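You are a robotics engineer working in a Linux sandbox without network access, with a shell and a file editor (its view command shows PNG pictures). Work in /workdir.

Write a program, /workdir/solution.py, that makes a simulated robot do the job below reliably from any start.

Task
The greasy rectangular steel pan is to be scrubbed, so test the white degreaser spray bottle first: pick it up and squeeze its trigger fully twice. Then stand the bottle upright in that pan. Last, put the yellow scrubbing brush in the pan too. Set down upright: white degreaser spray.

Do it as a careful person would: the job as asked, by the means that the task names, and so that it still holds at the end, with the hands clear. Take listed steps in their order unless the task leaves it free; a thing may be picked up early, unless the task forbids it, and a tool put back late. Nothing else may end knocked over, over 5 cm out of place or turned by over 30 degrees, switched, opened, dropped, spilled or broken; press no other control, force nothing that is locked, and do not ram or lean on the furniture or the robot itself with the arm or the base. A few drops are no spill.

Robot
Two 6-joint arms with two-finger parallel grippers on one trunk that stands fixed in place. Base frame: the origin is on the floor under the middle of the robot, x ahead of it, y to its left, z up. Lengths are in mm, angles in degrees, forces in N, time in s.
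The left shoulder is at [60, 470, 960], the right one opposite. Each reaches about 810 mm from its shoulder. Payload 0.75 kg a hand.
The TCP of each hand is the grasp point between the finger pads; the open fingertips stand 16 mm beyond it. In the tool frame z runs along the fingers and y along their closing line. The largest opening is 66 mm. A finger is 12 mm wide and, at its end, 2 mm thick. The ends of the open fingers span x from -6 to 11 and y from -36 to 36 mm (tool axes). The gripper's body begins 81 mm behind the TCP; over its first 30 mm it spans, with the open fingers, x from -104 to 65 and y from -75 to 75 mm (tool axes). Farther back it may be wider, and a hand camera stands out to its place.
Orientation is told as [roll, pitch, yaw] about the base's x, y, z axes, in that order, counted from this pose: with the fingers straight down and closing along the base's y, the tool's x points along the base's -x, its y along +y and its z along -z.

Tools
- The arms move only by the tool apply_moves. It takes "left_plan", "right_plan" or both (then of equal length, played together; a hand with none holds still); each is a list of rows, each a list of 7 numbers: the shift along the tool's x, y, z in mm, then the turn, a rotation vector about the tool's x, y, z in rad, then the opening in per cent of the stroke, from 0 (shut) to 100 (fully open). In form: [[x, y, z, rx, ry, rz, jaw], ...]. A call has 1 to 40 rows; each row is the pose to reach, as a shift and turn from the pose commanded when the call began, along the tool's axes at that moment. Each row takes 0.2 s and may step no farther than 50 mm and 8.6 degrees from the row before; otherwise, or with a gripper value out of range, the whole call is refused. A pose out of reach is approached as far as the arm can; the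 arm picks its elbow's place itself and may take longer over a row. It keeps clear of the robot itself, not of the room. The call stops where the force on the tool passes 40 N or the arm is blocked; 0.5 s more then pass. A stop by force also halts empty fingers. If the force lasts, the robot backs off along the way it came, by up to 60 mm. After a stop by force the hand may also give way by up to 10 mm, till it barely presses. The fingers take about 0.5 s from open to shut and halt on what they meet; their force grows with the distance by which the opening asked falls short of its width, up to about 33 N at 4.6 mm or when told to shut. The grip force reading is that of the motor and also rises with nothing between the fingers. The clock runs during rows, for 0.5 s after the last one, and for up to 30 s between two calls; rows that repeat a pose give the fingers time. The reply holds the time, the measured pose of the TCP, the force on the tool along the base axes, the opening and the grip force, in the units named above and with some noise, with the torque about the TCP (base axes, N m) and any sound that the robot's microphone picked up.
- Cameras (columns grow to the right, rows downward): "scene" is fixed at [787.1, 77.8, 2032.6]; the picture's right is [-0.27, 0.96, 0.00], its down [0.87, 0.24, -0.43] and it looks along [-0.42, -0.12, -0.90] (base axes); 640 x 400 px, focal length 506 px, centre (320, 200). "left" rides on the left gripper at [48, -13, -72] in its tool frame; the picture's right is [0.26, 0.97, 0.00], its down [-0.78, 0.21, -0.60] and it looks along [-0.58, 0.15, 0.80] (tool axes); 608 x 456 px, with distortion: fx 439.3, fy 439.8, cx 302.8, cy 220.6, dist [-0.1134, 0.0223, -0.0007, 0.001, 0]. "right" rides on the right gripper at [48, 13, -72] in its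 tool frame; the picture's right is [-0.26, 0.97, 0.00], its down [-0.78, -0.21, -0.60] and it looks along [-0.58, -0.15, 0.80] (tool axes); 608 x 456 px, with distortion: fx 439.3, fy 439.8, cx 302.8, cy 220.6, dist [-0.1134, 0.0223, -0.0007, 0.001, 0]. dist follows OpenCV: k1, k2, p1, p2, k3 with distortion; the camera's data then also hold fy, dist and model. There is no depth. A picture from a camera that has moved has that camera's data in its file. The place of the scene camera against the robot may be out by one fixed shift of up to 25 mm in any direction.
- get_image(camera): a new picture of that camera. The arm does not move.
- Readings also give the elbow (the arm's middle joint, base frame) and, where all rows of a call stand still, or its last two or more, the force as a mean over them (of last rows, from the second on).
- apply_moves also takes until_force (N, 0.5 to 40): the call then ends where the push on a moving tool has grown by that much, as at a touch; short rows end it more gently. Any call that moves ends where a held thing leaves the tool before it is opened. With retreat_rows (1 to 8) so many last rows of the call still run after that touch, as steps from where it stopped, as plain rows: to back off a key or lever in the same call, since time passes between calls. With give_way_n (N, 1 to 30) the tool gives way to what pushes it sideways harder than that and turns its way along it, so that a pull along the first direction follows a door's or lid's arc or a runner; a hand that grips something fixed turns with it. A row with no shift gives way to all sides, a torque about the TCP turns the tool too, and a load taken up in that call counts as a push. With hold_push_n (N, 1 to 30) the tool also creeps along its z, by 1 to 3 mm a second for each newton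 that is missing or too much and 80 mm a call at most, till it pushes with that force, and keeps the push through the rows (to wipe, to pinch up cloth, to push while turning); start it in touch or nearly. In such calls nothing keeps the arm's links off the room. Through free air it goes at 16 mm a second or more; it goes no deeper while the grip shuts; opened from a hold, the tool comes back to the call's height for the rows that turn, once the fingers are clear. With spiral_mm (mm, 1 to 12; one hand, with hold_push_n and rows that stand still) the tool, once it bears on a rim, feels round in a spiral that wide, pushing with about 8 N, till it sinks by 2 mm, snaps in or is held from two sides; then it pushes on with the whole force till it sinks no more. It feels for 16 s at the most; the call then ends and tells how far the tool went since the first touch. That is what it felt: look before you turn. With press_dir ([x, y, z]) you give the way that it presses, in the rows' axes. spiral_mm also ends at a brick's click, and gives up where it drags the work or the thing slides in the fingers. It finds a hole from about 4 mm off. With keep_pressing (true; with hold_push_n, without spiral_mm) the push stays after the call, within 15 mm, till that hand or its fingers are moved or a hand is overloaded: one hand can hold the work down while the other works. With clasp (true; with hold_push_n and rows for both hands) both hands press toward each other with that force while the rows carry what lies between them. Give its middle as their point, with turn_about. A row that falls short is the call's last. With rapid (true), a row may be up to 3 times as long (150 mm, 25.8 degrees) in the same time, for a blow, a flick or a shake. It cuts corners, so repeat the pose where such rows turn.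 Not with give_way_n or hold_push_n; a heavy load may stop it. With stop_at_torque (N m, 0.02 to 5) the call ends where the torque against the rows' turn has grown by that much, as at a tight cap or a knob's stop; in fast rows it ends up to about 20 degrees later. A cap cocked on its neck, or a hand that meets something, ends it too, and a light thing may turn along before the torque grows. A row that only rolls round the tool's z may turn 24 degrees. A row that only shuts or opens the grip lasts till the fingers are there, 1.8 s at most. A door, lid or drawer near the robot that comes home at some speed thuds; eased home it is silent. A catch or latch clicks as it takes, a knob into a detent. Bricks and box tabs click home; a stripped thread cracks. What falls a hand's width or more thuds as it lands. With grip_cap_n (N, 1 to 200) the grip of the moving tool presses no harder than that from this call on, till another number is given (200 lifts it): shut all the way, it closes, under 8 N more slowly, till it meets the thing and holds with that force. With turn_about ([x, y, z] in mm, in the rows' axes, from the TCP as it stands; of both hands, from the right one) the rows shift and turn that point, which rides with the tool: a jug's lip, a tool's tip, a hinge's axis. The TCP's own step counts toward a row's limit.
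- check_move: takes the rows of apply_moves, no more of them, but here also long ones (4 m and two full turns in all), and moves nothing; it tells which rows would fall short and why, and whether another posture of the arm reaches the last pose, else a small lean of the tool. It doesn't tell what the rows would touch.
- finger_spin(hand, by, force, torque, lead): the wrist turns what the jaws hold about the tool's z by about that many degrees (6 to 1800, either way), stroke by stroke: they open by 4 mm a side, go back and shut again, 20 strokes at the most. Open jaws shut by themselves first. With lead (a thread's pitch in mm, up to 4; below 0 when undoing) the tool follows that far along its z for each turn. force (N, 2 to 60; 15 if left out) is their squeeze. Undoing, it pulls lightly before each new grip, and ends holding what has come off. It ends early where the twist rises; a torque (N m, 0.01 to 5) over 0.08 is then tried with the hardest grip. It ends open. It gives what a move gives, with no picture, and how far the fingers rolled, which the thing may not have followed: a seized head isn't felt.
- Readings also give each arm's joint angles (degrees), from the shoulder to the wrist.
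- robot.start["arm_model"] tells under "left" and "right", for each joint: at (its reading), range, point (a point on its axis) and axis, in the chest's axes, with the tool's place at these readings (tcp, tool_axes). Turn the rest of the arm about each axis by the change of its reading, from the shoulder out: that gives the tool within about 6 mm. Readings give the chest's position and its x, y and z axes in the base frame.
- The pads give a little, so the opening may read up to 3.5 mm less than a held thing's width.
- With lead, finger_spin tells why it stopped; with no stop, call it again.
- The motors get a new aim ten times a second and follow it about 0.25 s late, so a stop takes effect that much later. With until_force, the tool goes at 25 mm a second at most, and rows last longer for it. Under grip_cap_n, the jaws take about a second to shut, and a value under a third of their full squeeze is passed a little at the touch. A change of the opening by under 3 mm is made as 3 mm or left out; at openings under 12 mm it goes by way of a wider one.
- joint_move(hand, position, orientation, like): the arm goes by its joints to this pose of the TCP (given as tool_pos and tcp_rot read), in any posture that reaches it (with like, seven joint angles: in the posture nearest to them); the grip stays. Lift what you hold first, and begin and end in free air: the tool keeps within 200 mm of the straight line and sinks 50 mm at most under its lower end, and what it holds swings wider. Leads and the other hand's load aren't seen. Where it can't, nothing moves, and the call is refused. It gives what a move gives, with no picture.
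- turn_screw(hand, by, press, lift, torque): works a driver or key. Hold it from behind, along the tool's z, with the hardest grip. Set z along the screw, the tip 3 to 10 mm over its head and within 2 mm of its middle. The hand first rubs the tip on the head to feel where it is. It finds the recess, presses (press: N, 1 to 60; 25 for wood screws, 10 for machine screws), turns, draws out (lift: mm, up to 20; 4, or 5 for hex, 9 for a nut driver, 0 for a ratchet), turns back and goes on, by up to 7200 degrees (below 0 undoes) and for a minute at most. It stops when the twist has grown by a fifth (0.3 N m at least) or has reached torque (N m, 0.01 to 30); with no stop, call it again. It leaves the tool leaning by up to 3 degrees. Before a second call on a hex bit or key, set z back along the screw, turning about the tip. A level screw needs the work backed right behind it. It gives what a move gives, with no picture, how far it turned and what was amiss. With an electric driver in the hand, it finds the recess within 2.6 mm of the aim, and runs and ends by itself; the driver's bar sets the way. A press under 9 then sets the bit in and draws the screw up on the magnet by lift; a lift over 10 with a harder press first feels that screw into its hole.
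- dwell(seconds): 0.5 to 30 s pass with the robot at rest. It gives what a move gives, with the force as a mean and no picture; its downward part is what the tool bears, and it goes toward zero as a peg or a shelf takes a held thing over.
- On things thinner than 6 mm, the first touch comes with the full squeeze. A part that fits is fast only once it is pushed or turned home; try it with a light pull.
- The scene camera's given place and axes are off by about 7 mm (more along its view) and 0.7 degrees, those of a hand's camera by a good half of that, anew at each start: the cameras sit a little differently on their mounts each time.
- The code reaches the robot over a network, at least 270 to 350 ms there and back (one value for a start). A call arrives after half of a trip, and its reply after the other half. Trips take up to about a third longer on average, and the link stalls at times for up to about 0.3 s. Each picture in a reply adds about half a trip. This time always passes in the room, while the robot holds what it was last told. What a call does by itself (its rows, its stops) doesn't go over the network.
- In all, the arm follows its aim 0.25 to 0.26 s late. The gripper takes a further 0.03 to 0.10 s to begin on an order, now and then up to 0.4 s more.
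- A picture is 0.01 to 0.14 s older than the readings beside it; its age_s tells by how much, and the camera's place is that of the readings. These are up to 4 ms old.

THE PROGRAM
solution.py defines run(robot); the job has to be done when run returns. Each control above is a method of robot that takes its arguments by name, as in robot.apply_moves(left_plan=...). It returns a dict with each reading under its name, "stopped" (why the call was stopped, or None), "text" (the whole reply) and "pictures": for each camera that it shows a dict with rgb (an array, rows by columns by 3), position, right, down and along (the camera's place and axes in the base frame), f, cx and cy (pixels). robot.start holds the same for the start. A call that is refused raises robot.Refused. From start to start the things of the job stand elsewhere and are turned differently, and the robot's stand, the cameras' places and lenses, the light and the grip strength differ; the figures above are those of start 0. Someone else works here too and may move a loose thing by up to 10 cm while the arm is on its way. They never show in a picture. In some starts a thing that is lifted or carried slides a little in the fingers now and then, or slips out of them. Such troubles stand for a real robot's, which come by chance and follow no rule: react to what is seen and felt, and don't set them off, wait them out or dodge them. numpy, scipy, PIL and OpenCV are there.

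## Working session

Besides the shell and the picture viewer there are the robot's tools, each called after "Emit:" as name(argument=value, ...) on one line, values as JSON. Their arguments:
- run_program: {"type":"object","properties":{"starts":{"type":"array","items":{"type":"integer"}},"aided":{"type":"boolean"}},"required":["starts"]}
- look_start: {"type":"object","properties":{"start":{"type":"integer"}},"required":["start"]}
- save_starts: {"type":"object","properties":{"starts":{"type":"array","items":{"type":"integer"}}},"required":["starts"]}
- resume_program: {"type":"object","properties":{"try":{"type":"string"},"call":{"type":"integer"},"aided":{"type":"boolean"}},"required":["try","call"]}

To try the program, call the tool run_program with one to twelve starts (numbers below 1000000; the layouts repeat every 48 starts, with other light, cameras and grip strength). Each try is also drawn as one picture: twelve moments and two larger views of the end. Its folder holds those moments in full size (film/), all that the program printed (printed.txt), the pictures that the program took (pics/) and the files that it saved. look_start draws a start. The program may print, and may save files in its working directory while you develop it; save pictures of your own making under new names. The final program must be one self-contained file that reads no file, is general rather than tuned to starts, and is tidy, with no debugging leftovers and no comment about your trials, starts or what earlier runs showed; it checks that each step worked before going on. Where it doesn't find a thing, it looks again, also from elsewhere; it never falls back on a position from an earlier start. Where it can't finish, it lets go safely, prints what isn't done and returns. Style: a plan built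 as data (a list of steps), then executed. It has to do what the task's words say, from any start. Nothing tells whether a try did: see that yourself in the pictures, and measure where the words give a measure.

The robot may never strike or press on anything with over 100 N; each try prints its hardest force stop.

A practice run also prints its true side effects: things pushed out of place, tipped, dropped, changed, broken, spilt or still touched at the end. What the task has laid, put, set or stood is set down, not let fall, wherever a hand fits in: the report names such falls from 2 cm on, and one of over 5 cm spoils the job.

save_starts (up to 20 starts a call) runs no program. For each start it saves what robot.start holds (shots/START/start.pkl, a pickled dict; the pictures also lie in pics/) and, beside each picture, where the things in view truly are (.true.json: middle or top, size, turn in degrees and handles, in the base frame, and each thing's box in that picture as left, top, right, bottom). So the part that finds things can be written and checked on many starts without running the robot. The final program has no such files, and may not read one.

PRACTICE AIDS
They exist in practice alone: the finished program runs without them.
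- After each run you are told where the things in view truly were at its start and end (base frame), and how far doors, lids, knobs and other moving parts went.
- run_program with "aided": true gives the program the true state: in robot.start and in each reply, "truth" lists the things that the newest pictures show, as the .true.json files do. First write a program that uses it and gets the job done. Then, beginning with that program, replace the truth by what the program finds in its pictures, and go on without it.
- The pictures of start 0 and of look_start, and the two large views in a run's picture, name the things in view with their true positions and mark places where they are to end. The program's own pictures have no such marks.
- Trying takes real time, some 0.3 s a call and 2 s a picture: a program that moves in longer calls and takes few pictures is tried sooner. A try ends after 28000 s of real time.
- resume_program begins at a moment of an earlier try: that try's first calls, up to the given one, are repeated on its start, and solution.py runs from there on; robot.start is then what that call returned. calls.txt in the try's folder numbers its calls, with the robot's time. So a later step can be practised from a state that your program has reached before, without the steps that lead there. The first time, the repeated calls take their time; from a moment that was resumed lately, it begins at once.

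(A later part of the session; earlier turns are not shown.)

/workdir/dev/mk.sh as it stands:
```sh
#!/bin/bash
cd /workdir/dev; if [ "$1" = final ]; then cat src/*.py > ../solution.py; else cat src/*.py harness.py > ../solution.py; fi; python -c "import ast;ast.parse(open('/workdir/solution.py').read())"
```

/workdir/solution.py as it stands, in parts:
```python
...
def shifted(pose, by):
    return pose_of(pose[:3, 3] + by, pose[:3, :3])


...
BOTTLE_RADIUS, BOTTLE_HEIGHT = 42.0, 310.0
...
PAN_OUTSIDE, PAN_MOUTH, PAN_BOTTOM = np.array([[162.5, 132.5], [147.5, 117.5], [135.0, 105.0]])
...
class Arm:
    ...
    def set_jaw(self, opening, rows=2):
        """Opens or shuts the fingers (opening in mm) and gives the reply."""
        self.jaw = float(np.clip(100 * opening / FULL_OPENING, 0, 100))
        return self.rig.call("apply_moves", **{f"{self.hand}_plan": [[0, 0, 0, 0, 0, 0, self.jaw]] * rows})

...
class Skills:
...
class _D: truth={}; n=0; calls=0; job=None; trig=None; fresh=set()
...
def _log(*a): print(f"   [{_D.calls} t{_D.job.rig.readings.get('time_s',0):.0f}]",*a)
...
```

Emit:
run_program(starts=[6045,6043,7001,7005,7010,7014,7019,7023,7028,7033,7037,7042], aided=true)

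```text
start 6045: the program ran to its end; ended at 504 s after 250 calls; force stops 0; side effects: none; picture: runs/044_start6045/film.png
truly, at the start (base frame, mm): white degreaser spray middle [649.0, -172.0, 1010.0], turned 164.0 degrees; degreaser trigger middle [682.0, -181.0, 1120.0], turned to -0.0 degrees (shut 0.0, open 22.0); gastro pan top [470.0, 143.0, 859.0], turned 0.0 degrees; scrubbing brush middle [429.0, -117.0, 897.0], turned 126.0 degrees; steam pan middle [470.0, 143.0, 905.0], turned 0.0 degrees
truly, at the end (base frame, mm): white degreaser spray middle [406.0, 101.0, 1014.0], turned 139.0 degrees; degreaser trigger middle [431.0, 79.0, 1124.0], turned to -0.0 degrees (shut 0.0, open 22.0); gastro pan top [470.0, 143.0, 859.0], turned 0.0 degrees; scrubbing brush middle [553.0, 141.0, 901.0], turned -91.0 degrees; steam pan middle [470.0, 143.0, 905.0], turned 0.0 degrees
truly, parts that move: degreaser trigger turns from 0 (shut) to 22 (open) degrees: -0 at the start, -0 to 22 on the way, -0 at the end; sanitiser pump slides from 0 (shut) to 20 (open) mm: -0 at the start, -0 to -0 on the way, -0 at the end; dish soap pump slides from 0 (shut) to 20 (open) mm: -0 at the start, -0 to -0 on the way, -0 at the end; utensil drawer slides from 0 (shut) to 400 (open) mm: 0 at the start, 0 to 0 on the way, 0 at the end
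  setback: the bottle has been moved
slide bottle 5 0
END calls 250 pics 76 t 502.9 cpu 59

start 6043: the program ran to its end; ended at 310 s after 150 calls; force stops 0; side effects: none; picture: runs/044_start6043/film.png
truly, at the start (base frame, mm): white degreaser spray middle [638.0, -282.0, 1010.0], turned -141.0 degrees; degreaser trigger middle [664.0, -261.0, 1120.0], turned to -0.0 degrees (shut 0.0, open 22.0); gastro pan top [418.0, 89.0, 859.0], turned -115.0 degrees; scrubbing brush middle [364.0, -384.0, 897.0], turned -120.0 degrees; steam pan middle [418.0, 89.0, 905.0], turned -115.0 degrees
truly, at the end (base frame, mm): white degreaser spray middle [388.0, 148.0, 1014.0], turned -71.0 degrees; degreaser trigger middle [377.0, 180.0, 1124.0], turned to -0.0 degrees (shut 0.0, open 22.0); scrubbing brush middle [445.0, 27.0, 901.0], turned -122.0 degrees; steam pan middle [418.0, 89.0, 905.0], turned -115.0 degrees
truly, parts that move: degreaser trigger turns from 0 (shut) to 22 (open) degrees: -0 at the start, -0 to 22 on the way, -0 at the end; sanitiser pump slides from 0 (shut) to 20 (open) mm: -0 at the start, -0 to -0 on the way, -0 at the end; utensil drawer slides from 0 (shut) to 400 (open) mm: 0 at the start, 0 to 0 on the way, 0 at the end; dish soap pump slides from 0 (shut) to 20 (open) mm: -0 at the start, -0 to -0 on the way, -0 at the end; towel drawer slides from 0 (shut) to 400 (open) mm: 0 at the start, 0 to 0 on the way, 0 at the end
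slide bottle 0 0
END calls 150 pics 49 t 309.6 cpu 29

start 7001: the program ran to its end; ended at 304 s after 152 calls; force stops 0; side effects: none; picture: runs/044_start7001/film.png
truly, at the start (base frame, mm): white degreaser spray middle [508.0, 52.0, 1010.0], turned -143.0 degrees; degreaser trigger middle [535.0, 72.0, 1120.0], turned to -0.0 degrees (shut 0.0, open 22.0); gastro pan top [431.0, 353.0, 859.0], turned -97.0 degrees; scrubbing brush middle [333.0, 0.0, 897.0], turned -63.0 degrees; steam pan middle [431.0, 353.0, 905.0], turned -97.0 degrees; baked-on ramekin middle [528.0, -350.0, 878.0], turned -90.0 degrees; stock pot lid middle [758.0, 340.0, 1069.0], turned 0.0 degrees; carrot end middle [633.0, 175.0, 863.0], turned -10.0 degrees
truly, at the end (base frame, mm): white degreaser spray middle [472.0, 277.0, 1014.0], turned -105.0 degrees; degreaser trigger middle [481.0, 310.0, 1124.0], turned to -0.0 degrees (shut 0.0, open 22.0); gastro pan top [431.0, 353.0, 859.0], turned -97.0 degrees; scrubbing brush middle [443.0, 418.0, 901.0], turned 6.0 degrees; steam pan middle [431.0, 353.0, 905.0], turned -97.0 degrees
truly, parts that move: degreaser trigger turns from 0 (shut) to 22 (open) degrees: -0 at the start, -0 to 22 on the way, -0 at the end; dish soap pump slides from 0 (shut) to 20 (open) mm: -0 at the start, -0 to -0 on the way, -0 at the end; utensil drawer slides from 0 (shut) to 400 (open) mm: 0 at the start, 0 to 0 on the way, 0 at the end; sanitiser pump slides from 0 (shut) to 20 (open) mm: -0 at the start, -0 to -0 on the way, -0 at the end
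END calls 152 pics 49 t 303.8 cpu 25

start 7005: the program ran to its end; ended at 491 s after 244 calls; force stops 0; side effects: none; picture: runs/044_start7005/film.png
truly, at the start (base frame, mm): white degreaser spray middle [649.0, -172.0, 1010.0], turned 164.0 degrees; degreaser trigger middle [682.0, -181.0, 1120.0], turned to -0.0 degrees (shut 0.0, open 22.0); gastro pan top [470.0, 143.0, 859.0], turned 0.0 degrees; scrubbing brush middle [429.0, -117.0, 897.0], turned 126.0 degrees; steam pan middle [470.0, 143.0, 905.0], turned 0.0 degrees; baked-on ramekin middle [580.0, -597.0, 878.0], turned -90.0 degrees
truly, at the end (base frame, mm): white degreaser spray middle [394.0, 106.0, 1014.0], turned -109.0 degrees; gastro pan top [470.0, 143.0, 859.0], turned 0.0 degrees; scrubbing brush middle [556.0, 139.0, 901.0], turned -90.0 degrees; steam pan middle [470.0, 143.0, 905.0], turned 0.0 degrees
truly, parts that move: degreaser trigger turns from 0 (shut) to 22 (open) degrees: -0 at the start, -0 to 22 on the way, -0 at the end; sanitiser pump slides from 0 (shut) to 20 (open) mm: -0 at the start, -0 to -0 on the way, -0 at the end; dish soap pump slides from 0 (shut) to 20 (open) mm: -0 at the start, -0 to -0 on the way, -0 at the end
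slide bottle 22 0
END calls 244 pics 75 t 490.2 cpu 44

start 7010: the program ran to its end; ended at 367 s after 188 calls; force stops 0; side effects: none; picture: runs/044_start7010/film.png
truly, at the start (base frame, mm): white degreaser spray middle [427.0, -38.0, 1010.0], turned -140.0 degrees; degreaser trigger middle [453.0, -16.0, 1120.0], turned to -0.0 degrees (shut 0.0, open 22.0); gastro pan top [404.0, 328.0, 859.0], turned -16.0 degrees; scrubbing brush middle [320.0, -192.0, 897.0], turned 176.0 degrees; steam pan middle [404.0, 328.0, 905.0], turned -16.0 degrees; baked-on ramekin middle [549.0, -450.0, 878.0], turned -90.0 degrees
truly, at the end (base frame, mm): white degreaser spray middle [486.0, 357.0, 1014.0], turned -73.0 degrees; gastro pan top [404.0, 328.0, 859.0], turned -16.0 degrees; scrubbing brush middle [361.0, 289.0, 901.0], turned -33.0 degrees; steam pan middle [404.0, 328.0, 905.0], turned -16.0 degrees
truly, parts that move: degreaser trigger turns from 0 (shut) to 22 (open) degrees: -0 at the start, -0 to 22 on the way, -0 at the end; utensil drawer slides from 0 (shut) to 400 (open) mm: 0 at the start, 0 to 0 on the way, 0 at the end; dish soap pump slides from 0 (shut) to 20 (open) mm: -0 at the start, -0 to -0 on the way, -0 at the end; sanitiser pump slides from 0 (shut) to 20 (open) mm: -0 at the start, -0 to -0 on the way, -0 at the end
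END calls 188 pics 59 t 366.9 cpu 45

start 7014: the program ran to its end; ended at 330 s after 161 calls; force stops 0; side effects: none; picture: runs/044_start7014/film.png
truly, at the start (base frame, mm): white degreaser spray middle [569.0, -347.0, 1010.0], turned 150.0 degrees; degreaser trigger middle [598.0, -364.0, 1120.0], turned to -0.0 degrees (shut 0.0, open 22.0); gastro pan top [470.0, -29.0, 859.0], turned 0.0 degrees; scrubbing brush middle [397.0, -257.0, 897.0], turned -31.0 degrees; steam pan middle [470.0, -29.0, 905.0], turned 0.0 degrees; sponge middle [700.0, 455.0, 871.0]
truly, at the end (base frame, mm): white degreaser spray middle [548.0, 9.0, 1014.0], turned -157.0 degrees; degreaser trigger middle [579.0, 22.0, 1124.0], turned to -0.0 degrees (shut 0.0, open 22.0); gastro pan top [470.0, -29.0, 859.0], turned 0.0 degrees; scrubbing brush middle [406.0, -31.0, 901.0], turned 106.0 degrees; steam pan middle [470.0, -29.0, 905.0], turned 0.0 degrees
truly, parts that move: degreaser trigger turns from 0 (shut) to 22 (open) degrees: -0 at the start, -0 to 22 on the way, -0 at the end; sanitiser pump slides from 0 (shut) to 20 (open) mm: -0 at the start, -0 to -0 on the way, -0 at the end; utensil drawer slides from 0 (shut) to 400 (open) mm: 0 at the start, 0 to 0 on the way, 0 at the end; dish soap pump slides from 0 (shut) to 20 (open) mm: -0 at the start, -0 to -0 on the way, -0 at the end; towel drawer slides from 0 (shut) to 400 (open) mm: 0 at the start, 0 to 0 on the way, 0 at the end
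END calls 161 pics 51 t 329.3 cpu 26

start 7019: the program ran to its end; ended at 404 s after 196 calls; force stops 0; side effects: none; picture: runs/044_start7019/film.png
truly, at the start (base frame, mm): white degreaser spray middle [574.0, -139.0, 1010.0], turned -55.0 degrees; degreaser trigger middle [555.0, -111.0, 1120.0], turned to -0.0 degrees (shut 0.0, open 22.0); gastro pan top [481.0, 151.0, 859.0], turned -154.0 degrees; scrubbing brush middle [371.0, -221.0, 897.0], turned 88.0 degrees; steam pan middle [481.0, 151.0, 905.0], turned -154.0 degrees
truly, at the end (base frame, mm): white degreaser spray middle [436.0, 88.0, 1014.0], turned -59.0 degrees; degreaser trigger middle [419.0, 117.0, 1124.0], turned to -0.0 degrees (shut 0.0, open 22.0); gastro pan top [481.0, 151.0, 859.0], turned -154.0 degrees; scrubbing brush middle [552.0, 194.0, 901.0], turned -61.0 degrees; steam pan middle [481.0, 151.0, 905.0], turned -154.0 degrees
truly, parts that move: degreaser trigger turns from 0 (shut) to 22 (open) degrees: -0 at the start, -0 to 22 on the way, -0 at the end; utensil drawer slides from 0 (shut) to 400 (open) mm: 0 at the start, 0 to 0 on the way, 0 at the end; dish soap pump slides from 0 (shut) to 20 (open) mm: -0 at the start, -0 to -0 on the way, -0 at the end
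END calls 196 pics 61 t 403.5 cpu 37

start 7023: the program ran to its end; ended at 435 s after 207 calls; force stops 0; side effects: none; picture: runs/044_start7023/film.png
truly, at the start (base frame, mm): white degreaser spray middle [626.0, -151.0, 1010.0], turned -31.0 degrees; degreaser trigger middle [598.0, -133.0, 1120.0], turned to -0.0 degrees (shut 0.0, open 22.0); gastro pan top [504.0, 126.0, 859.0], turned -81.0 degrees; scrubbing brush middle [380.0, -351.0, 897.0], turned 25.0 degrees; steam pan middle [504.0, 126.0, 905.0], turned -81.0 degrees
truly, at the end (base frame, mm): white degreaser spray middle [462.0, 39.0, 1014.0], turned 30.0 degrees; degreaser trigger middle [433.0, 22.0, 1124.0], turned to -0.0 degrees (shut 0.0, open 22.0); gastro pan top [504.0, 126.0, 859.0], turned -81.0 degrees; scrubbing brush middle [546.0, 137.0, 901.0], turned -67.0 degrees; steam pan middle [504.0, 126.0, 905.0], turned -81.0 degrees
truly, parts that move: degreaser trigger turns from 0 (shut) to 22 (open) degrees: -0 at the start, -0 to 22 on the way, -0 at the end; sanitiser pump slides from 0 (shut) to 20 (open) mm: -0 at the start, -0 to -0 on the way, -0 at the end; dish soap pump slides from 0 (shut) to 20 (open) mm: -0 at the start, -0 to -0 on the way, -0 at the end; utensil drawer slides from 0 (shut) to 400 (open) mm: 0 at the start, 0 to 0 on the way, 0 at the end
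  setback: the brush has moved
END calls 207 pics 64 t 434.1 cpu 41

start 7028: the program ran to its end; ended at 403 s after 207 calls; force stops 0; side effects: none; picture: runs/044_start7028/film.png
truly, at the start (base frame, mm): white degreaser spray middle [650.0, -361.0, 1010.0], turned -127.0 degrees; degreaser trigger middle [670.0, -334.0, 1120.0], turned to -0.0 degrees (shut 0.0, open 22.0); gastro pan top [462.0, 90.0, 859.0], turned -3.0 degrees; scrubbing brush middle [466.0, -271.0, 897.0], turned -15.0 degrees; steam pan middle [462.0, 90.0, 905.0], turned -3.0 degrees; sponge middle [750.0, 455.0, 871.0]
truly, at the end (base frame, mm): white degreaser spray middle [527.0, 53.0, 1014.0], turned -89.0 degrees; degreaser trigger middle [526.0, 87.0, 1124.0], turned to -0.0 degrees (shut 0.0, open 22.0); gastro pan top [462.0, 90.0, 859.0], turned -3.0 degrees; scrubbing brush middle [387.0, 91.0, 901.0], turned 86.0 degrees; steam pan middle [462.0, 90.0, 905.0], turned -3.0 degrees
truly, parts that move: degreaser trigger turns from 0 (shut) to 22 (open) degrees: -0 at the start, -0 to 22 on the way, -0 at the end; sanitiser pump slides from 0 (shut) to 20 (open) mm: -0 at the start, -0 to -0 on the way, -0 at the end; utensil drawer slides from 0 (shut) to 400 (open) mm: 0 at the start, 0 to 0 on the way, 0 at the end; dish soap pump slides from 0 (shut) to 20 (open) mm: -0 at the start, -0 to -0 on the way, -0 at the end
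slide bottle 55 0
  setback: the bottle has been moved
  setback: the brush has been moved
END calls 207 pics 64 t 402.0 cpu 45

start 7033: the program ran to its end; ended at 391 s after 185 calls; force stops 0; side effects: none; picture: runs/044_start7033/film.png
truly, at the start (base frame, mm): white degreaser spray middle [448.0, -166.0, 1010.0], turned 164.0 degrees; degreaser trigger middle [481.0, -175.0, 1120.0], turned to -0.0 degrees (shut 0.0, open 22.0); gastro pan top [378.0, 116.0, 859.0], turned -103.0 degrees; scrubbing brush middle [425.0, -325.0, 897.0], turned 81.0 degrees; steam pan middle [378.0, 116.0, 905.0], turned -103.0 degrees; carrot end middle [590.0, -125.0, 863.0], turned -10.0 degrees; stock pot lid middle [715.0, 40.0, 1069.0], turned 0.0 degrees
truly, at the end (base frame, mm): white degreaser spray middle [346.0, 175.0, 1014.0], turned -151.0 degrees; degreaser trigger middle [376.0, 191.0, 1124.0], turned to -0.0 degrees (shut 0.0, open 22.0); scrubbing brush middle [396.0, 88.0, 901.0], turned 61.0 degrees; steam pan middle [378.0, 116.0, 905.0], turned -103.0 degrees; baked-on ramekin middle [485.0, -650.0, 878.0], turned -90.0 degrees
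truly, parts that move: degreaser trigger turns from 0 (shut) to 22 (open) degrees: -0 at the start, -0 to 22 on the way, -0 at the end; sanitiser pump slides from 0 (shut) to 20 (open) mm: -0 at the start, -0 to -0 on the way, -0 at the end; utensil drawer slides from 0 (shut) to 400 (open) mm: 0 at the start, 0 to 0 on the way, 0 at the end; dish soap pump slides from 0 (shut) to 20 (open) mm: -0 at the start, -0 to -0 on the way, -0 at the end
END calls 185 pics 57 t 390.2 cpu 55

start 7037: the program ran to its end; ended at 316 s after 152 calls; force stops 0; side effects: none; picture: runs/044_start7037/film.png
truly, at the start (base frame, mm): white degreaser spray middle [602.0, -295.0, 1010.0], turned 168.0 degrees; degreaser trigger middle [635.0, -302.0, 1120.0], turned to -0.0 degrees (shut 0.0, open 22.0); gastro pan top [498.0, 54.0, 859.0], turned 93.0 degrees; scrubbing brush middle [422.0, -245.0, 897.0], turned -117.0 degrees; steam pan middle [498.0, 54.0, 905.0], turned 93.0 degrees
truly, at the end (base frame, mm): white degreaser spray middle [461.0, 128.0, 1014.0], turned -148.0 degrees; degreaser trigger middle [490.0, 145.0, 1124.0], turned to -0.0 degrees (shut 0.0, open 22.0); gastro pan top [498.0, 54.0, 859.0], turned 93.0 degrees; scrubbing brush middle [489.0, -8.0, 901.0], turned -147.0 degrees; steam pan middle [498.0, 54.0, 905.0], turned 93.0 degrees
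truly, parts that move: degreaser trigger turns from 0 (shut) to 22 (open) degrees: -0 at the start, -0 to 22 on the way, -0 at the end; utensil drawer slides from 0 (shut) to 400 (open) mm: 0 at the start, 0 to 0 on the way, 0 at the end; dish soap pump slides from 0 (shut) to 20 (open) mm: -0 at the start, -0 to -0 on the way, -0 at the end; sanitiser pump slides from 0 (shut) to 20 (open) mm: -0 at the start, -0 to -0 on the way, -0 at the end
END calls 152 pics 47 t 315.0 cpu 30

start 7042: the program ran to its end; ended at 392 s after 196 calls; force stops 0; side effects: none; picture: runs/044_start7042/film.png
truly, at the start (base frame, mm): white degreaser spray middle [537.0, -53.0, 1010.0], turned -123.0 degrees; degreaser trigger middle [555.0, -24.0, 1120.0], turned to -0.0 degrees (shut 0.0, open 22.0); gastro pan top [385.0, 218.0, 859.0], turned -97.0 degrees; scrubbing brush middle [423.0, -250.0, 897.0], turned 82.0 degrees; steam pan middle [385.0, 218.0, 905.0], turned -97.0 degrees
truly, at the end (base frame, mm): white degreaser spray middle [330.0, 147.0, 1014.0], turned -105.0 degrees; gastro pan top [385.0, 218.0, 859.0], turned -97.0 degrees; scrubbing brush middle [436.0, 246.0, 901.0], turned -79.0 degrees; steam pan middle [385.0, 218.0, 905.0], turned -97.0 degrees
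truly, parts that move: degreaser trigger turns from 0 (shut) to 22 (open) degrees: -0 at the start, -0 to 22 on the way, -0 at the end; utensil drawer slides from 0 (shut) to 400 (open) mm: 0 at the start, 0 to 0 on the way, 0 at the end; dish soap pump slides from 0 (shut) to 20 (open) mm: -0 at the start, -0 to -0 on the way, -0 at the end; towel drawer slides from 0 (shut) to 400 (open) mm: 0 at the start, 0 to 0 on the way, 0 at the end
slide bottle 0 0
slide brush 10 23
  setback: the brush has turned in the fingers
END calls 196 pics 60 t 391.3 cpu 39
```

```bash
cd /workdir; for d in runs/044_*; do echo "== $d"; grep "SHUT\|PULL\|touch \|SLIDE" $d/log.txt | sed 's/true \[[^]]*\] yaw -\?[0-9]*//' | cut -c1-130; done
```

```text
== runs/044_start6043
   [52 t100] SHUT 49.3  tilt 1 trigger 22.0
   [56 t117] PULL 22 0.6634119215469967
   [58 t117] SLIDE bottle grip [ 10.8  -3.5 209. ] turn 0 open 30.7  tilt 1
   [65 t138] SHUT 50.2  tilt 2 trigger 22.0
   [69 t155] PULL 22 0.6374358182407484
   [95 t207] touch 11.6 xy [-0.9 -0.2] open 29.2  tilt 3 inpan [-28.3 -43.    4. ]
   [141 t293] touch 0.4 xy [1.3 2.5] open 21.8  tilt 0 inpan [41.6 50.3  4. ]
== runs/044_start6045
   [40 t76] touch 9.7 xy [0.4 0.1] open 32.3  tilt 3
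   [100 t195] SHUT 48.3  tilt 3 inpan [-147.3 -102.8  132. ] trigger 22.0
   [104 t208] PULL 22 0.690472604509849
   [111 t224] SHUT 49.0  tilt 4 inpan [-146.3 -102.8  130. ] trigger 22.0
   [115 t238] PULL 22 0.6023699263028619
   [121 t247] SLIDE bottle grip [  0.8   4.5 212.7] turn 0 open 31.9  tilt 4 inpan [-143.3 -104.8  130. ]
   [142 t293] touch 1.9 xy [-1.3  0.8] open 31.9  tilt 4 inpan [-61.  -29.8   3. ]
   [184 t374] touch 7.9 xy [0.1 2.1] open 22.0  tilt 3
   [241 t487] touch -0.6 xy [ 0.2 -1.5] open 19.4  tilt 2 inpan [85. -4.  4.]
== runs/044_start7001
   [49 t92] SHUT 49.3  tilt 1 trigger 22.0
   [53 t107] PULL 22 0.6752206293885089
   [63 t128] SHUT 49.0  tilt 2 trigger 22.0
   [67 t144] PULL 22 0.6445869698483296
   [94 t196] touch -0.6 xy [-0.4 -0.1] open 31.6  tilt 3 inpan [75.9 56.9  3. ]
   [144 t290] touch -3.6 xy [2.9 0.1] open 21.8  tilt 0 inpan [-67.2   5.9   4. ]
== runs/044_start7005
   [29 t47] SLIDE bottle grip [  3.3   2.6 227.9] turn 0 open 30.7  tilt 0
   [41 t76] touch 11.4 xy [-0.3 -0.2] open 30.7  tilt 2
   [97 t181] SHUT 49.0  tilt 1 trigger 22.0
   [101 t198] PULL 22 0.5845120044314392
   [109 t219] SHUT 50.5  tilt 1 trigger 22.0
   [113 t236] PULL 22 0.6587090322719549
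   [139 t288] touch 7.3 xy [-2.2  1. ] open 31.9  tilt 1 inpan [-80.1 -46.1   4. ]
   [180 t367] touch 3.2 xy [0.6 3.7] open 22.0  tilt 4
   [235 t474] touch 9.2 xy [ 0.4 -1.7] open 18.9  tilt 9 inpan [86. -1.  3.]
== runs/044_start7010
   [49 t92] SHUT 49.9  tilt 0 trigger 22.0
   [52 t103] PULL 22 0.6328176272788072
   [61 t121] SHUT 50.0  tilt 1 trigger 22.0
   [64 t132] PULL 22 0.6169957443369208
   [92 t190] touch 2.4 xy [-0.3  1. ] open 31.9  tilt 1 inpan [76.8 49.4  4. ]
   [134 t273] touch 0.4 xy [-0.5  1.6] open 22.9  tilt 1
   [178 t350] touch 1.0 xy [ 2.5 -1.8] open 21.8  tilt 0 inpan [-28.4 -49.8   4. ]
== runs/044_start7014
   [55 t110] SHUT 50.1  tilt 2 inpan [-33.8  24.2 144. ] trigger 22.0
   [59 t124] PULL 22 0.6558133443350121
   [67 t142] SHUT 50.4  tilt 1 inpan [-34.8  23.2 143. ] trigger 22.0
   [71 t158] PULL 22 0.7227986419217776
   [98 t210] touch -2.3 xy [-0.6  0. ] open 31.8  tilt 2 inpan [76.  37.5  3. ]
   [151 t311] touch -7.6 xy [1.  0.9] open 21.9  tilt 0 inpan [-64.   0.   4.]
== runs/044_start7019
   [54 t106] SHUT 50.3  tilt 2 inpan [103.   15.4 147. ] trigger 22.0
   [57 t118] PULL 22 0.5916741243796648
   [64 t133] SHUT 50.7  tilt 2 inpan [103.1  15.5 147. ] trigger 22.0
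   [67 t144] PULL 22 0.6580002161914343
   [92 t195] touch 3.7 xy [-0.4 -0.8] open 31.8  tilt 3 inpan [59.9 41.5  4. ]
   [130 t272] touch 5.4 xy [1.2 0.7] open 22.6  tilt 2
   [187 t387] touch -8.6 xy [ 1.5 -1.8] open 20.7  tilt 2 inpan [-83.6  -4.8   4. ]
== runs/044_start7023
   [55 t111] SHUT 50.3  tilt 0 inpan [ -42.6 -121.4  141. ] trigger 22.0
   [59 t130] PULL 22 0.6564691679713172
   [67 t151] SHUT 50.7  tilt 0 inpan [ -41.7 -121.6  141. ] trigger 22.0
   [71 t169] PULL 22 0.6176924089041675
   [98 t217] touch -1.1 xy [-0.  -0.5] open 32.0  tilt 0 inpan [ 77. -49.   4.]
   [148 t313] touch 4.5 xy [1.2 1.5] open 22.1  tilt 0
   [198 t417] touch 1.7 xy [ 1.  -0.3] open 23.0  tilt 0 inpan [-4.3 43.2  4. ]
== runs/044_start7028
   [27 t46] SLIDE bottle grip [  2.7  -3.7 265.3] turn 0 open 32.0  tilt 3
   [41 t79] touch 7.6 xy [ 0.8 -1.7] open 32.0  tilt 3
   [102 t196] SHUT 50.6  tilt 2 inpan [-77.3 -33.4 127. ] trigger 22.0
   [105 t207] PULL 22 0.6189125910415081
   [112 t221] SHUT 50.6  tilt 2 inpan [-76.3 -33.5 124. ] trigger 22.0
   [115 t232] PULL 22 0.6113857562546006
   [140 t282] touch 1.9 xy [-0.2 -1. ] open 31.5  tilt 3 inpan [ 60.5 -44.4   3. ]
   [197 t384] touch 4.1 xy [1.6 0.7] open 20.9  tilt 0 inpan [-74.   -2.9   4. ]
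== runs/044_start7033
   [79 t163] SHUT 48.9  tilt 3 trigger 22.0
   [83 t180] PULL 22 0.6212105365857354
   [91 t200] SHUT 50.2  tilt 1 trigger 22.0
   [95 t217] PULL 22 0.6867114817514212
   [125 t277] touch -5.7 xy [-1.5  0.4] open 31.9  tilt 1 inpan [-47.4 -47.6   4. ]
   [175 t372] touch -6.9 xy [-0.5  1.1] open 21.6  tilt 1 inpan [20.1 24.1  4. ]
== runs/044_start7037
   [54 t103] SHUT 49.9  tilt 1 trigger 22.0
   [58 t120] PULL 22 0.7409773151622693
   [66 t140] SHUT 50.4  tilt 1 trigger 22.0
   [70 t157] PULL 22 0.7646772185756365
   [96 t211] touch -0.9 xy [-1.8  0.5] open 32.2  tilt 2 inpan [68.  41.1  3. ]
   [143 t298] touch -0.4 xy [1.5 1.6] open 22.3  tilt 0 inpan [-59.6  10.1   4. ]
== runs/044_start7042
   [35 t72] SLIDE bottle grip [ 13.   -4.8 212.2] turn 0 open 29.7  tilt 3
   [57 t109] SHUT 50.1  tilt 3 trigger 22.0
   [60 t120] PULL 22 0.5902051233421713
   [67 t135] SHUT 50.1  tilt 3 trigger 22.0
   [70 t146] PULL 22 0.5948324389906492
   [94 t192] touch 9.2 xy [ 0.  -0.3] open 29.4  tilt 3 inpan [ 89.1 -50.2   4. ]
   [119 t236] SLIDE brush grip [-2.   0.7 77.6] turn 23 open 23.9  tilt 21
   [136 t273] touch -1.3 xy [-0.5  0.9] open 23.7  tilt 5
   [187 t376] touch -1.1 xy [ 2.7 -0.1] open 21.4  tilt 1 inpan [-33.5  51.3   4. ]
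```

```bash
cd /workdir && ls runs | wc -l; grep -H "SLIDE" runs/0[34]*/log.txt | sed 's/runs.//; s/.log.txt://; s/inpan.*//' | cut -c1-150 | tail -70; grep -l "slipped out" runs/*/log.txt
```

```text
141
032_start45   [73 t157] SLIDE -26.981874685494613 grip [ -5.   -6.6 188.8] open 31.9 true [372.1  90.8 987. ] yaw 53 tilt 1 
032_start45   [143 t336] SLIDE 35.99363551283133 grip [  7.7   6.5 224.8] open 31.9 true [369.5  79.5 948. ] yaw -33 tilt 4 
032_start46   [85 t185] SLIDE 15.015662642387277 grip [ 11.2   6.4 229.4] open 30.7 true [450.8  72.1 985. ] yaw 17 tilt 1 
036_start2031   [20 t39] SLIDE 24.94848693498679 grip [ -1.8  -5.5 240.6] open 30.9 true [ 647.1 -144.   875. ] yaw 142 tilt 1
036_start2034   [21 t41] SLIDE 44.67578369865788 grip [  3.3   1.3 256.9] open 30.9 true [ 551.9 -216.3  855. ] yaw 21 tilt 2
040_start2028   [27 t48] SLIDE 31.031226766108915 grip [ -2.3  -5.  242. ] open 30.3 true [ 547.1 -202.3  871. ] yaw 159 tilt 1
042_start4069   [68 t135] SLIDE 15.005336522169046 grip [  0.2   5.8 223.8] open 30.3 true [333.1 -92.8 882. ] yaw -160 tilt 1
042_start4069   [104 t211] SLIDE 22.437475709136834 grip [  3.3   3.7 232.3] open 28.7 true [307.1 -54.3 865. ] yaw -118 tilt 0
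043_start6018   [60 t125] SLIDE bottle grip [  2.9   1.4 213. ] turn 0 open 32.2 true [ 327.  -147.1  921. ] yaw 52 tilt 4
043_start6018   [83 t201] SLIDE bottle grip [  5.7   2.4 207.4] turn 0 open 30.8 true [495.6 101.4 999. ] yaw 34 tilt 1 
043_start6027   [73 t140] SLIDE bottle grip [  0.8 -17.  209.1] turn 0 open 28.5 true [348.3  77.3 974. ] yaw 165 tilt 4 
043_start6036   [122 t272] SLIDE brush grip [-9.1 -1.  74.3] turn 34 open 23.8 true [ 433. -169.  932.] yaw -74 tilt 40
043_start6043   [80 t183] SLIDE bottle grip [ 10.4  -3.3 210.1] turn 0 open 30.4 true [383.2 146.6 986. ] yaw 101 tilt 4 
043_start6043   [133 t278] SLIDE brush grip [-7.4 -1.1 77.6] turn 14 open 23.9 true [ 368. -380.  966.] yaw -120 tilt 14
043_start6045   [163 t355] SLIDE bottle grip [  7.1  -6.  212.1] turn 0 open 30.0 true [567.8 113.  970. ] yaw -50 tilt 3 
044_start6043   [58 t117] SLIDE bottle grip [ 10.8  -3.5 209. ] turn 0 open 30.7 true [ 327.2 -158.3  912. ] yaw 54 tilt 1
044_start6045   [121 t247] SLIDE bottle grip [  0.8   4.5 212.7] turn 0 open 31.9 true [326.7  38.2 985. ] yaw 36 tilt 4 
044_start7005   [29 t47] SLIDE bottle grip [  3.3   2.6 227.9] turn 0 open 30.7 true [ 660.7 -159.3  883. ] yaw -15 tilt 0
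044_start7028   [27 t46] SLIDE bottle grip [  2.7  -3.7 265.3] turn 0 open 32.0 true [ 641.  -371.1  863. ] yaw 52 tilt 3
044_start7042   [35 t72] SLIDE bottle grip [ 13.   -4.8 212.2] turn 0 open 29.7 true [333.  -46.5 907. ] yaw 23 tilt 3
044_start7042   [119 t236] SLIDE brush grip [-2.   0.7 77.6] turn 23 open 23.9 true [ 427. -242.  956.] yaw 83 tilt 21
```

```bash
cd /workdir/dev && cat > exp_ab.py <<'EOF'

# ---- fault injection: aim past the rim; let the brush go once after the lift
_lu=Skills.line_up; _D.off=None; _D.kh=0
def _line(self,arm,inside):
    if arm.held=='bottle':
        if _D.off is None:
            k=0 if abs(inside[0,3])>50 else 1
            _D.off=np.eye(3)[k]*np.sign(inside[k,3])*((PAN_MOUTH-BOTTLE_RADIUS)[k]+12-abs(inside[k,3])); _log('INJECT',_D.off,inside[:3,3])
        inside=shifted(inside,_D.off)
    return _lu(self,arm,inside)
Skills.line_up=_line
_kh=Skills.keep_height
def _keep(self,arm):
    if arm.held=='brush':
        _D.kh+=1
        if _D.kh==2:
            _log('INJECT drop'); arm.set_jaw(40,3); arm.set_jaw(0,4)
    return _kh(self,arm)
Skills.keep_height=_keep
EOF
./mk.sh && cat exp_ab.py >> ../solution.py
```

```text
(no output)
```

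Emit:
run_program(starts=[7001,7014,7037,7042,6043,7019], aided=true)

```text
start 7001: the program ran to its end; ended at 383 s after 198 calls; force stops 0; side effects: none; picture: runs/045_start7001/film.png
truly, at the start (base frame, mm): white degreaser spray middle [508.0, 52.0, 1010.0], turned -143.0 degrees; degreaser trigger middle [535.0, 72.0, 1120.0], turned to -0.0 degrees (shut 0.0, open 22.0); gastro pan top [431.0, 353.0, 859.0], turned -97.0 degrees; scrubbing brush middle [333.0, 0.0, 897.0], turned -63.0 degrees; steam pan middle [431.0, 353.0, 905.0], turned -97.0 degrees; baked-on ramekin middle [528.0, -350.0, 878.0], turned -90.0 degrees; stock pot lid middle [758.0, 340.0, 1069.0], turned 0.0 degrees; carrot end middle [633.0, 175.0, 863.0], turned -10.0 degrees
truly, at the end (base frame, mm): white degreaser spray middle [450.0, 263.0, 1014.0], turned -105.0 degrees; gastro pan top [431.0, 353.0, 859.0], turned -97.0 degrees; scrubbing brush middle [444.0, 421.0, 901.0], turned 5.0 degrees; steam pan middle [431.0, 353.0, 905.0], turned -97.0 degrees
truly, parts that move: degreaser trigger turns from 0 (shut) to 22 (open) degrees: -0 at the start, -0 to 22 on the way, -0 at the end; dish soap pump slides from 0 (shut) to 20 (open) mm: -0 at the start, -0 to -0 on the way, -0 at the end; utensil drawer slides from 0 (shut) to 400 (open) mm: 0 at the start, 0 to 0 on the way, 0 at the end; sanitiser pump slides from 0 (shut) to 20 (open) mm: -0 at the start, -0 to -0 on the way, -0 at the end
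  setback: the brush slipped out of the left hand
END calls 198 pics 60 t 382.6 cpu 32

start 7014: the program ran to its end; ended at 580 s after 285 calls; force stops 4, the hardest at 40 N; side effects: none; picture: runs/045_start7014/film.png
truly, at the start (base frame, mm): white degreaser spray middle [569.0, -347.0, 1010.0], turned 150.0 degrees; degreaser trigger middle [598.0, -364.0, 1120.0], turned to -0.0 degrees (shut 0.0, open 22.0); gastro pan top [470.0, -29.0, 859.0], turned 0.0 degrees; scrubbing brush middle [397.0, -257.0, 897.0], turned -31.0 degrees; steam pan middle [470.0, -29.0, 905.0], turned 0.0 degrees; sponge middle [700.0, 455.0, 871.0]
truly, at the end (base frame, mm): white degreaser spray middle [558.0, -37.0, 1014.0], turned -113.0 degrees; degreaser trigger middle [571.0, -6.0, 1124.0], turned to -0.0 degrees (shut 0.0, open 22.0); gastro pan top [470.0, -29.0, 859.0], turned 0.0 degrees; scrubbing brush middle [405.0, -30.0, 901.0], turned 106.0 degrees; steam pan middle [470.0, -29.0, 905.0], turned 0.0 degrees
truly, parts that move: degreaser trigger turns from 0 (shut) to 22 (open) degrees: -0 at the start, -0 to 22 on the way, -0 at the end; sanitiser pump slides from 0 (shut) to 20 (open) mm: -0 at the start, -0 to -0 on the way, -0 at the end; utensil drawer slides from 0 (shut) to 400 (open) mm: 0 at the start, 0 to 0 on the way, 0 at the end; dish soap pump slides from 0 (shut) to 20 (open) mm: -0 at the start, -0 to -0 on the way, -0 at the end; towel drawer slides from 0 (shut) to 400 (open) mm: 0 at the start, 0 to 0 on the way, 0 at the end
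  setback: a move was stopped: stopped in row 5 (right hand): the force on the tool passed its limit at 40 N (
  setback: a move was stopped: stopped in row 7 (right hand): the force on the tool passed its limit at 40 N (
  setback: a move was stopped: stopped in row 4 (right hand): the force on the tool passed its limit at 40 N (
  setback: a move was stopped: stopped in row 12 (right hand): the force on the tool passed its limit at 40 N 
  setback: the brush slipped out of the right hand
END calls 285 pics 98 t 579.0 cpu 59

start 7037: the program ran to its end; ended at 263 s after 121 calls; force stops 2, the hardest at 40 N; side effects: degreaser is still touched; degreaser does not stay where it was left; picture: runs/045_start7037/film.png
truly, at the start (base frame, mm): white degreaser spray middle [602.0, -295.0, 1010.0], turned 168.0 degrees; degreaser trigger middle [635.0, -302.0, 1120.0], turned to -0.0 degrees (shut 0.0, open 22.0); gastro pan top [498.0, 54.0, 859.0], turned 93.0 degrees; scrubbing brush middle [422.0, -245.0, 897.0], turned -117.0 degrees; steam pan middle [498.0, 54.0, 905.0], turned 93.0 degrees
truly, at the end (base frame, mm): white degreaser spray middle [613.0, -71.0, 1066.0], turned 157.0 degrees; degreaser trigger middle [668.0, -94.0, 1164.0], turned to -0.0 degrees (shut 0.0, open 22.0); gastro pan top [505.0, 40.0, 859.0], turned 91.0 degrees; scrubbing brush middle [422.0, -245.0, 897.0], turned -117.0 degrees; steam pan middle [505.0, 40.0, 905.0], turned 91.0 degrees; stock pot lid middle [860.0, -30.0, 1069.0], turned 0.0 degrees; carrot end middle [735.0, -195.0, 863.0], turned -10.0 degrees; stock pot middle [860.0, -30.0, 951.0], turned 0.0 degrees; carrot end middle [775.0, -210.0, 863.0], turned -90.0 degrees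; dish soap pump middle [931.0, -250.0, 1074.0], slid to -0.0 (shut 0.0, open 20.0); carrot end middle [800.0, -250.0, 863.0], turned -50.0 degrees; dish soap bottle middle [950.0, -250.0, 947.0], turned -90.0 degrees
truly, parts that move: degreaser trigger turns from 0 (shut) to 22 (open) degrees: -0 at the start, -0 to 22 on the way, -0 at the end; utensil drawer slides from 0 (shut) to 400 (open) mm: 0 at the start, 0 to 0 on the way, 0 at the end; dish soap pump slides from 0 (shut) to 20 (open) mm: -0 at the start, -0 to -0 on the way, -0 at the end; sanitiser pump slides from 0 (shut) to 20 (open) mm: -0 at the start, -0 to -0 on the way, -0 at the end
  setback: a pose is out of the right arm's reach
  setback: a move was stopped: stopped in row 27 (right hand): the force on the tool passed its limit at 40 N 
  setback: there is no free place on the counter for the bottle
  setback: there is no free place on the counter for the bottle
  setback: there is no free place on the counter for the bottle
  setback: there is no free place on the counter for the bottle
  setback: there is no free place on the counter for the bottle
  setback: there is no free place on the counter for the bottle
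  setback: there is no free place on the counter for the bottle
  setback: there is no free place on the counter for the bottle
  setback: there is no free place on the counter for the bottle
  setback: there is no free place on the counter for the bottle
  setback: a move was stopped: stopped in row 3 (right hand): the force on the tool passed its limit at 40 N (
Not done: stand the bottle upright in the pan; pick up the brush; put the brush in the pan; take the hands cle
END calls 121 pics 60 t 263.0 cpu 51

start 7042: the program ran to its end; ended at 661 s after 310 calls; force stops 0; side effects: scrubbing brush was dropped, not set down; scrubbing brush was let fall 13 cm into its place; picture: runs/045_start7042/film.png
truly, at the start (base frame, mm): white degreaser spray middle [537.0, -53.0, 1010.0], turned -123.0 degrees; degreaser trigger middle [555.0, -24.0, 1120.0], turned to -0.0 degrees (shut 0.0, open 22.0); gastro pan top [385.0, 218.0, 859.0], turned -97.0 degrees; scrubbing brush middle [423.0, -250.0, 897.0], turned 82.0 degrees; steam pan middle [385.0, 218.0, 905.0], turned -97.0 degrees
truly, at the end (base frame, mm): white degreaser spray middle [366.0, 132.0, 1014.0], turned -105.0 degrees; degreaser trigger middle [374.0, 164.0, 1124.0], turned to -0.0 degrees (shut 0.0, open 22.0); gastro pan top [385.0, 218.0, 859.0], turned -97.0 degrees; scrubbing brush middle [538.0, -236.0, 881.0], turned 85.0 degrees; steam pan middle [385.0, 218.0, 905.0], turned -97.0 degrees
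truly, parts that move: degreaser trigger turns from 0 (shut) to 22 (open) degrees: -0 at the start, -0 to 22 on the way, -0 at the end; utensil drawer slides from 0 (shut) to 400 (open) mm: 0 at the start, 0 to 0 on the way, 0 at the end; dish soap pump slides from 0 (shut) to 20 (open) mm: -0 at the start, -0 to -0 on the way, -0 at the end; sanitiser pump slides from 0 (shut) to 20 (open) mm: -0 at the start, -0 to -0 on the way, -0 at the end; towel drawer slides from 0 (shut) to 400 (open) mm: 0 at the start, 0 to 0 on the way, 0 at the end
slide bottle 0 0
  setback: the brush has moved
  setback: the brush slipped out of the right hand
  setback: not seen: brush
  setback: not seen: brush
  setback: not seen: brush
  setback: not seen: brush
  setback: the right hand's camera doesn't see the brush
  setback: the right hand's camera doesn't see the brush
  setback: the brush has been moved
Not done: pick up the brush; put the brush in the pan; take the hands clear and look the work over
END calls 310 pics 103 t 660.1 cpu 197

start 6043: the program ran to its end; ended at 822 s after 366 calls; force stops 0; side effects: scrubbing brush was dropped, not set down; scrubbing brush was let fall 11 cm into its place; picture: runs/045_start6043/film.png
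truly, at the start (base frame, mm): white degreaser spray middle [638.0, -282.0, 1010.0], turned -141.0 degrees; degreaser trigger middle [664.0, -261.0, 1120.0], turned to -0.0 degrees (shut 0.0, open 22.0); gastro pan top [418.0, 89.0, 859.0], turned -115.0 degrees; scrubbing brush middle [364.0, -384.0, 897.0], turned -120.0 degrees; steam pan middle [418.0, 89.0, 905.0], turned -115.0 degrees
truly, at the end (base frame, mm): white degreaser spray middle [365.0, 142.0, 1014.0], turned -63.0 degrees; degreaser trigger middle [350.0, 172.0, 1124.0], turned to -0.0 degrees (shut 0.0, open 22.0); gastro pan top [418.0, 89.0, 859.0], turned -115.0 degrees; scrubbing brush middle [307.0, -384.0, 881.0], turned 35.0 degrees; steam pan middle [418.0, 89.0, 905.0], turned -115.0 degrees
truly, parts that move: degreaser trigger turns from 0 (shut) to 22 (open) degrees: -0 at the start, -0 to 22 on the way, -0 at the end; sanitiser pump slides from 0 (shut) to 20 (open) mm: -0 at the start, -0 to -0 on the way, -0 at the end; utensil drawer slides from 0 (shut) to 400 (open) mm: 0 at the start, 0 to 0 on the way, 0 at the end; dish soap pump slides from 0 (shut) to 20 (open) mm: -0 at the start, -0 to -0 on the way, -0 at the end; towel drawer slides from 0 (shut) to 400 (open) mm: 0 at the start, 0 to 0 on the way, 0 at the end
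slide bottle 0 0
  setback: the brush slipped out of the right hand
  setback: not seen: brush
  setback: not seen: brush
  setback: not seen: brush
  setback: not seen: brush
  setback: not seen: brush
  setback: not seen: brush
  setback: not seen: brush
  setback: not seen: brush
Not done: find the pan, the bottle and the brush; pick up the brush; put the brush in the pan; take the hands 
END calls 366 pics 120 t 820.4 cpu 295

start 7019: the program ran to its end; ended at 840 s after 366 calls; force stops 0; side effects: scrubbing brush on the floor; scrubbing brush was dropped, not set down; scrubbing brush was let fall 42 cm into its place; picture: runs/045_start7019/film.png
truly, at the start (base frame, mm): white degreaser spray middle [574.0, -139.0, 1010.0], turned -55.0 degrees; degreaser trigger middle [555.0, -111.0, 1120.0], turned to -0.0 degrees (shut 0.0, open 22.0); gastro pan top [481.0, 151.0, 859.0], turned -154.0 degrees; scrubbing brush middle [371.0, -221.0, 897.0], turned 88.0 degrees; steam pan middle [481.0, 151.0, 905.0], turned -154.0 degrees
truly, at the end (base frame, mm): white degreaser spray middle [403.0, 99.0, 1014.0], turned -83.0 degrees; degreaser trigger middle [399.0, 132.0, 1124.0], turned to -0.0 degrees (shut 0.0, open 22.0); gastro pan top [481.0, 151.0, 859.0], turned -154.0 degrees; scrubbing brush middle [236.0, -201.0, 26.0], turned 50.0 degrees; steam pan middle [481.0, 151.0, 905.0], turned -154.0 degrees
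truly, parts that move: degreaser trigger turns from 0 (shut) to 22 (open) degrees: -0 at the start, -0 to 22 on the way, -0 at the end; utensil drawer slides from 0 (shut) to 400 (open) mm: 0 at the start, 0 to 0 on the way, 0 at the end; dish soap pump slides from 0 (shut) to 20 (open) mm: -0 at the start, -0 to -0 on the way, -0 at the end
  setback: the brush slipped out of the right hand
  setback: not seen: brush
  setback: not seen: brush
  setback: not seen: brush
  setback: not seen: brush
  setback: not seen: brush
  setback: not seen: brush
  setback: not seen: brush
  setback: not seen: brush
Not done: find the pan, the bottle and the brush; pick up the brush; put the brush in the pan; take the hands 
END calls 366 pics 119 t 837.9 cpu 299
```

```bash
cd /workdir && for s in 7037 7014; do echo == $s; grep -v "bottle sc\|brush sc\|brushlook\|heard: click\|survey" runs/045_start$s/log.txt | cut -c1-230 | sed -n '/stand the bottle/,/pick up the brush/p' | head -60; done
```

```text
== 7037
stand the bottle upright in the pan
   [76 t170] route right 2 legs
   [81 t190] carried to [453.  118.3 993.6] yaw 31 err 1.1 open 32.2 q [ 62.  35.  53.  72. -23. -73.]
   [81 t190] INJECT [48.5  0.   0. ] [69. 39.  4.]
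   [82 t190] over pan sc 0.79 seen 0.57 bias [ 12.  -17.6  -1.1] believed [ 68.3  39.2 139.7] true [454.4 115.7 995. ] yaw 31 tilt 1 inpan [ 63.8  40.3 140. ]
   [84 t195] over pan sc 0.74 seen 0.45 bias [  8.8 -13.7  -1.1] believed [114.2  36.1 140.9] true [452.9 165.9 997. ] yaw 39 tilt 2 inpan [114.1  39.1 142. ]
   [91 t209] touch 93.1 xy [3.8 2.8] open 32.2 true [452.9 172.9 952. ] yaw 39 tilt 3 inpan [121.1  38.8  97. ]
   [93 t214] over pan sc 0.71 seen 0.32 bias [ 12.4 -10.4  -1.1] believed [113.9  45.2 111.9] true [449.9 177.9 968. ] yaw 39 tilt 1 inpan [126.3  41.5 113. ]
  setback: a pose is out of the right arm's reach
stand the bottle upright in the pan
   [96 t214] route right 2 legs
   [97 t214] TEXT apply_moves ['stopped in row 27 (right hand): the force on the tool passed its limit at 40 N (the readings are from after the stop); the commanded pose is now the measured on']
  setback: a move was stopped: stopped in row 27 (right hand): the force on the tool passed its limit at 40 N (the readings are from after the stop); the commanded pose is now the measured one
stand the bottle upright in the pan
  setback: there is no free place on the counter for the bottle
stand the bottle upright in the pan
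  setback: there is no free place on the counter for the bottle
stand the bottle upright in the pan
  setback: there is no free place on the counter for the bottle
stand the bottle upright in the pan
  setback: there is no free place on the counter for the bottle
stand the bottle upright in the pan
  setback: there is no free place on the counter for the bottle
stand the bottle upright in the pan
  setback: there is no free place on the counter for the bottle
stand the bottle upright in the pan
  setback: there is no free place on the counter for the bottle
  setback: there is no free place on the counter for the bottle
  setback: there is no free place on the counter for the bottle
  setback: there is no free place on the counter for the bottle
   [121 t262] TEXT apply_moves ['stopped in row 3 (right hand): the force on the tool passed its limit at 40 N (the readings are from after the stop); the commanded pose is now the measured one']
  setback: a move was stopped: stopped in row 3 (right hand): the force on the tool passed its limit at 40 N (the readings are from after the stop); the commanded pose is now the measured one
Not done: stand the bottle upright in the pan; pick up the brush; put the brush in the pan; take the hands clear and look the work over
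== 7014
stand the bottle upright in the pan
   [83 t186] carried to [535.2  23.  998.8] yaw 20 err 0.9 open 31.2 q [ 52.  30.  62.  61. -25. -60.]
   [83 t186] INJECT [48.5  0.   0. ] [69. 39.  4.]
   [84 t186] over pan sc 0.63 seen 0.59 bias [12.3 41.1  3.3] believed [ 65.   36.1 140.5] true [538.3   7.9 996. ] yaw 28 tilt 2 inpan [ 68.3  36.9 141. ]
   [86 t190] over pan sc 0.87 seen 0.70 bias [12.7 42.1  3.3] believed [118.   39.7 138.6] true [592.3  11.9 994. ] yaw 28 tilt 2 inpan [122.3  40.9 139. ]
   [92 t201] touch 93.3 xy [-0.7 -1.4] open 31.2 true [592.3   9.9 954. ] yaw 28 tilt 1 inpan [122.3  38.9  99. ]
   [94 t205] over pan sc 0.82 seen 0.68 bias [ 7.3 38.9  3.3] believed [120.1  41.6 109.5] true [598.3  14.9 964. ] yaw 28 tilt 3 inpan [128.3  43.9 109. ]
   [96 t210] over pan sc 0.86 seen 0.64 bias [13.8 37.7  3.3] believed [ 88.   18.4 137.4] true [563.5 -12.5 989. ] yaw 4 tilt 2 inpan [ 93.5  16.5 134. ]
   [97 t210] TEXT apply_moves ['stopped in row 5 (right hand): the force on the tool passed its limit at 40 N (the readings are from after the stop); the commanded pose is now the measured one']
  setback: a move was stopped: stopped in row 5 (right hand): the force on the tool passed its limit at 40 N (the readings are from after the stop); the commanded pose is now the measured one
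stand the bottle upright in the pan
   [101 t213] TEXT apply_moves ['stopped in row 7 (right hand): the force on the tool passed its limit at 40 N (the readings are from after the stop); the commanded pose is now the measured one']
  setback: a move was stopped: stopped in row 7 (right hand): the force on the tool passed its limit at 40 N (the readings are from after the stop); the commanded pose is now the measured one
stand the bottle upright in the pan
   [104 t220] route right 3 legs
   [106 t230] TEXT apply_moves ['stopped in row 4 (right hand): the force on the tool passed its limit at 40 N (the readings are from after the stop); the commanded pose is now the measured one']
  setback: a move was stopped: stopped in row 4 (right hand): the force on the tool passed its limit at 40 N (the readings are from after the stop); the commanded pose is now the measured one
stand the bottle upright in the pan
   [110 t232] TEXT apply_moves ['stopped in row 12 (right hand): the force on the tool passed its limit at 40 N (the readings are from after the stop); the commanded pose is now the measured on']
  setback: a move was stopped: stopped in row 12 (right hand): the force on the tool passed its limit at 40 N (the readings are from after the stop); the commanded pose is now the measured one
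stand the bottle upright in the pan
   [113 t239] route right 2 legs
   [118 t263] carried to [392.1 190.8 920.8] yaw 65 err 4.5 open 31.2 q [  60.   45.   51.  136.   21. -134.]
   [128 t280] touch -5.7 xy [-0.7 -0.7] open 31.2 true [401.  175.8 855. ] yaw 72 tilt 1
pick up the bottle
   [135 t299] pick left bottle bearing -140 dip -8
   [155 t333] picked left bottle open 33.0 grip [ -4.   -3.5 209.2] bias [ 6.9 21.6 -0.8] true [397.9 178.9 909. ] yaw 71 tilt 1
stand the bottle upright in the pan
   [157 t333] route left 2 legs
   [161 t348] carried to [525.7  13.9 991.8] yaw 81 err 2.7 open 33.0 q [ 38.  23.  75. -55. -26.  54.]
   [162 t348] over pan sc 0.94 seen 0.31 bias [ 9.8 24.1 -0.8] believed [ 57.8  43.9 137.6] true [531.   11.6 991. ] yaw 81 tilt 0 inpan [ 61.   40.6 136. ]
   [164 t353] over pan sc 0.85 seen 0.32 bias [ 7.6 23.5 -0.8] believed [119.2  39.7 142.4] true [589.9   6.6 997. ] yaw 80 tilt 0 inpan [119.9  35.6 142. ]
   [170 t363] touch 96.2 xy [-1.   0.4] open 33.0 true [588.    6.6 954. ] yaw 81 tilt 1 inpan [118.   35.6  99. ]
   [172 t367] over pan sc 0.83 seen 0.29 bias [10.  21.4 -0.8] believed [116.1  48.8 131.9] true [596.1  10.6 984. ] yaw 82 tilt 1 inpan [126.1  39.6 129. ]
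   [174 t370] over pan sc 0.85 seen 0.30 bias [10.6 23.  -0.8] believed [ 97.   10.6 139.8] true [572.1 -23.4 992. ] yaw 82 tilt 2 inpan [102.1   5.6 137. ]
   [183 t387] touch 95.2 xy [ 1.5 -1.5] open 33.0 true [571.2 -20.2 951. ] yaw 74 tilt 3 inpan [101.2   8.8  96. ]
   [185 t390] over pan sc 0.83 seen 0.35 bias [13.8 25.5 -0.8] believed [ 96.   14.6 115.2] true [580.3 -23.3 967. ] yaw 75 tilt 2 inpan [110.3   5.7 112. ]
   [187 t394] over pan sc 0.90 seen 0.39 bias [15.6 25.  -0.8] believed [ 74.3  -1.3 138.3] true [552.5 -36.  990. ] yaw 67 tilt 3 inpan [ 82.5  -7.  135. ]
   [200 t417] touch 2.3 xy [-0.9 -0. ] open 33.0 true [551.5 -34.  857. ] yaw 67 tilt 4 inpan [81.5 -5.   2. ]
pick up the brush
```

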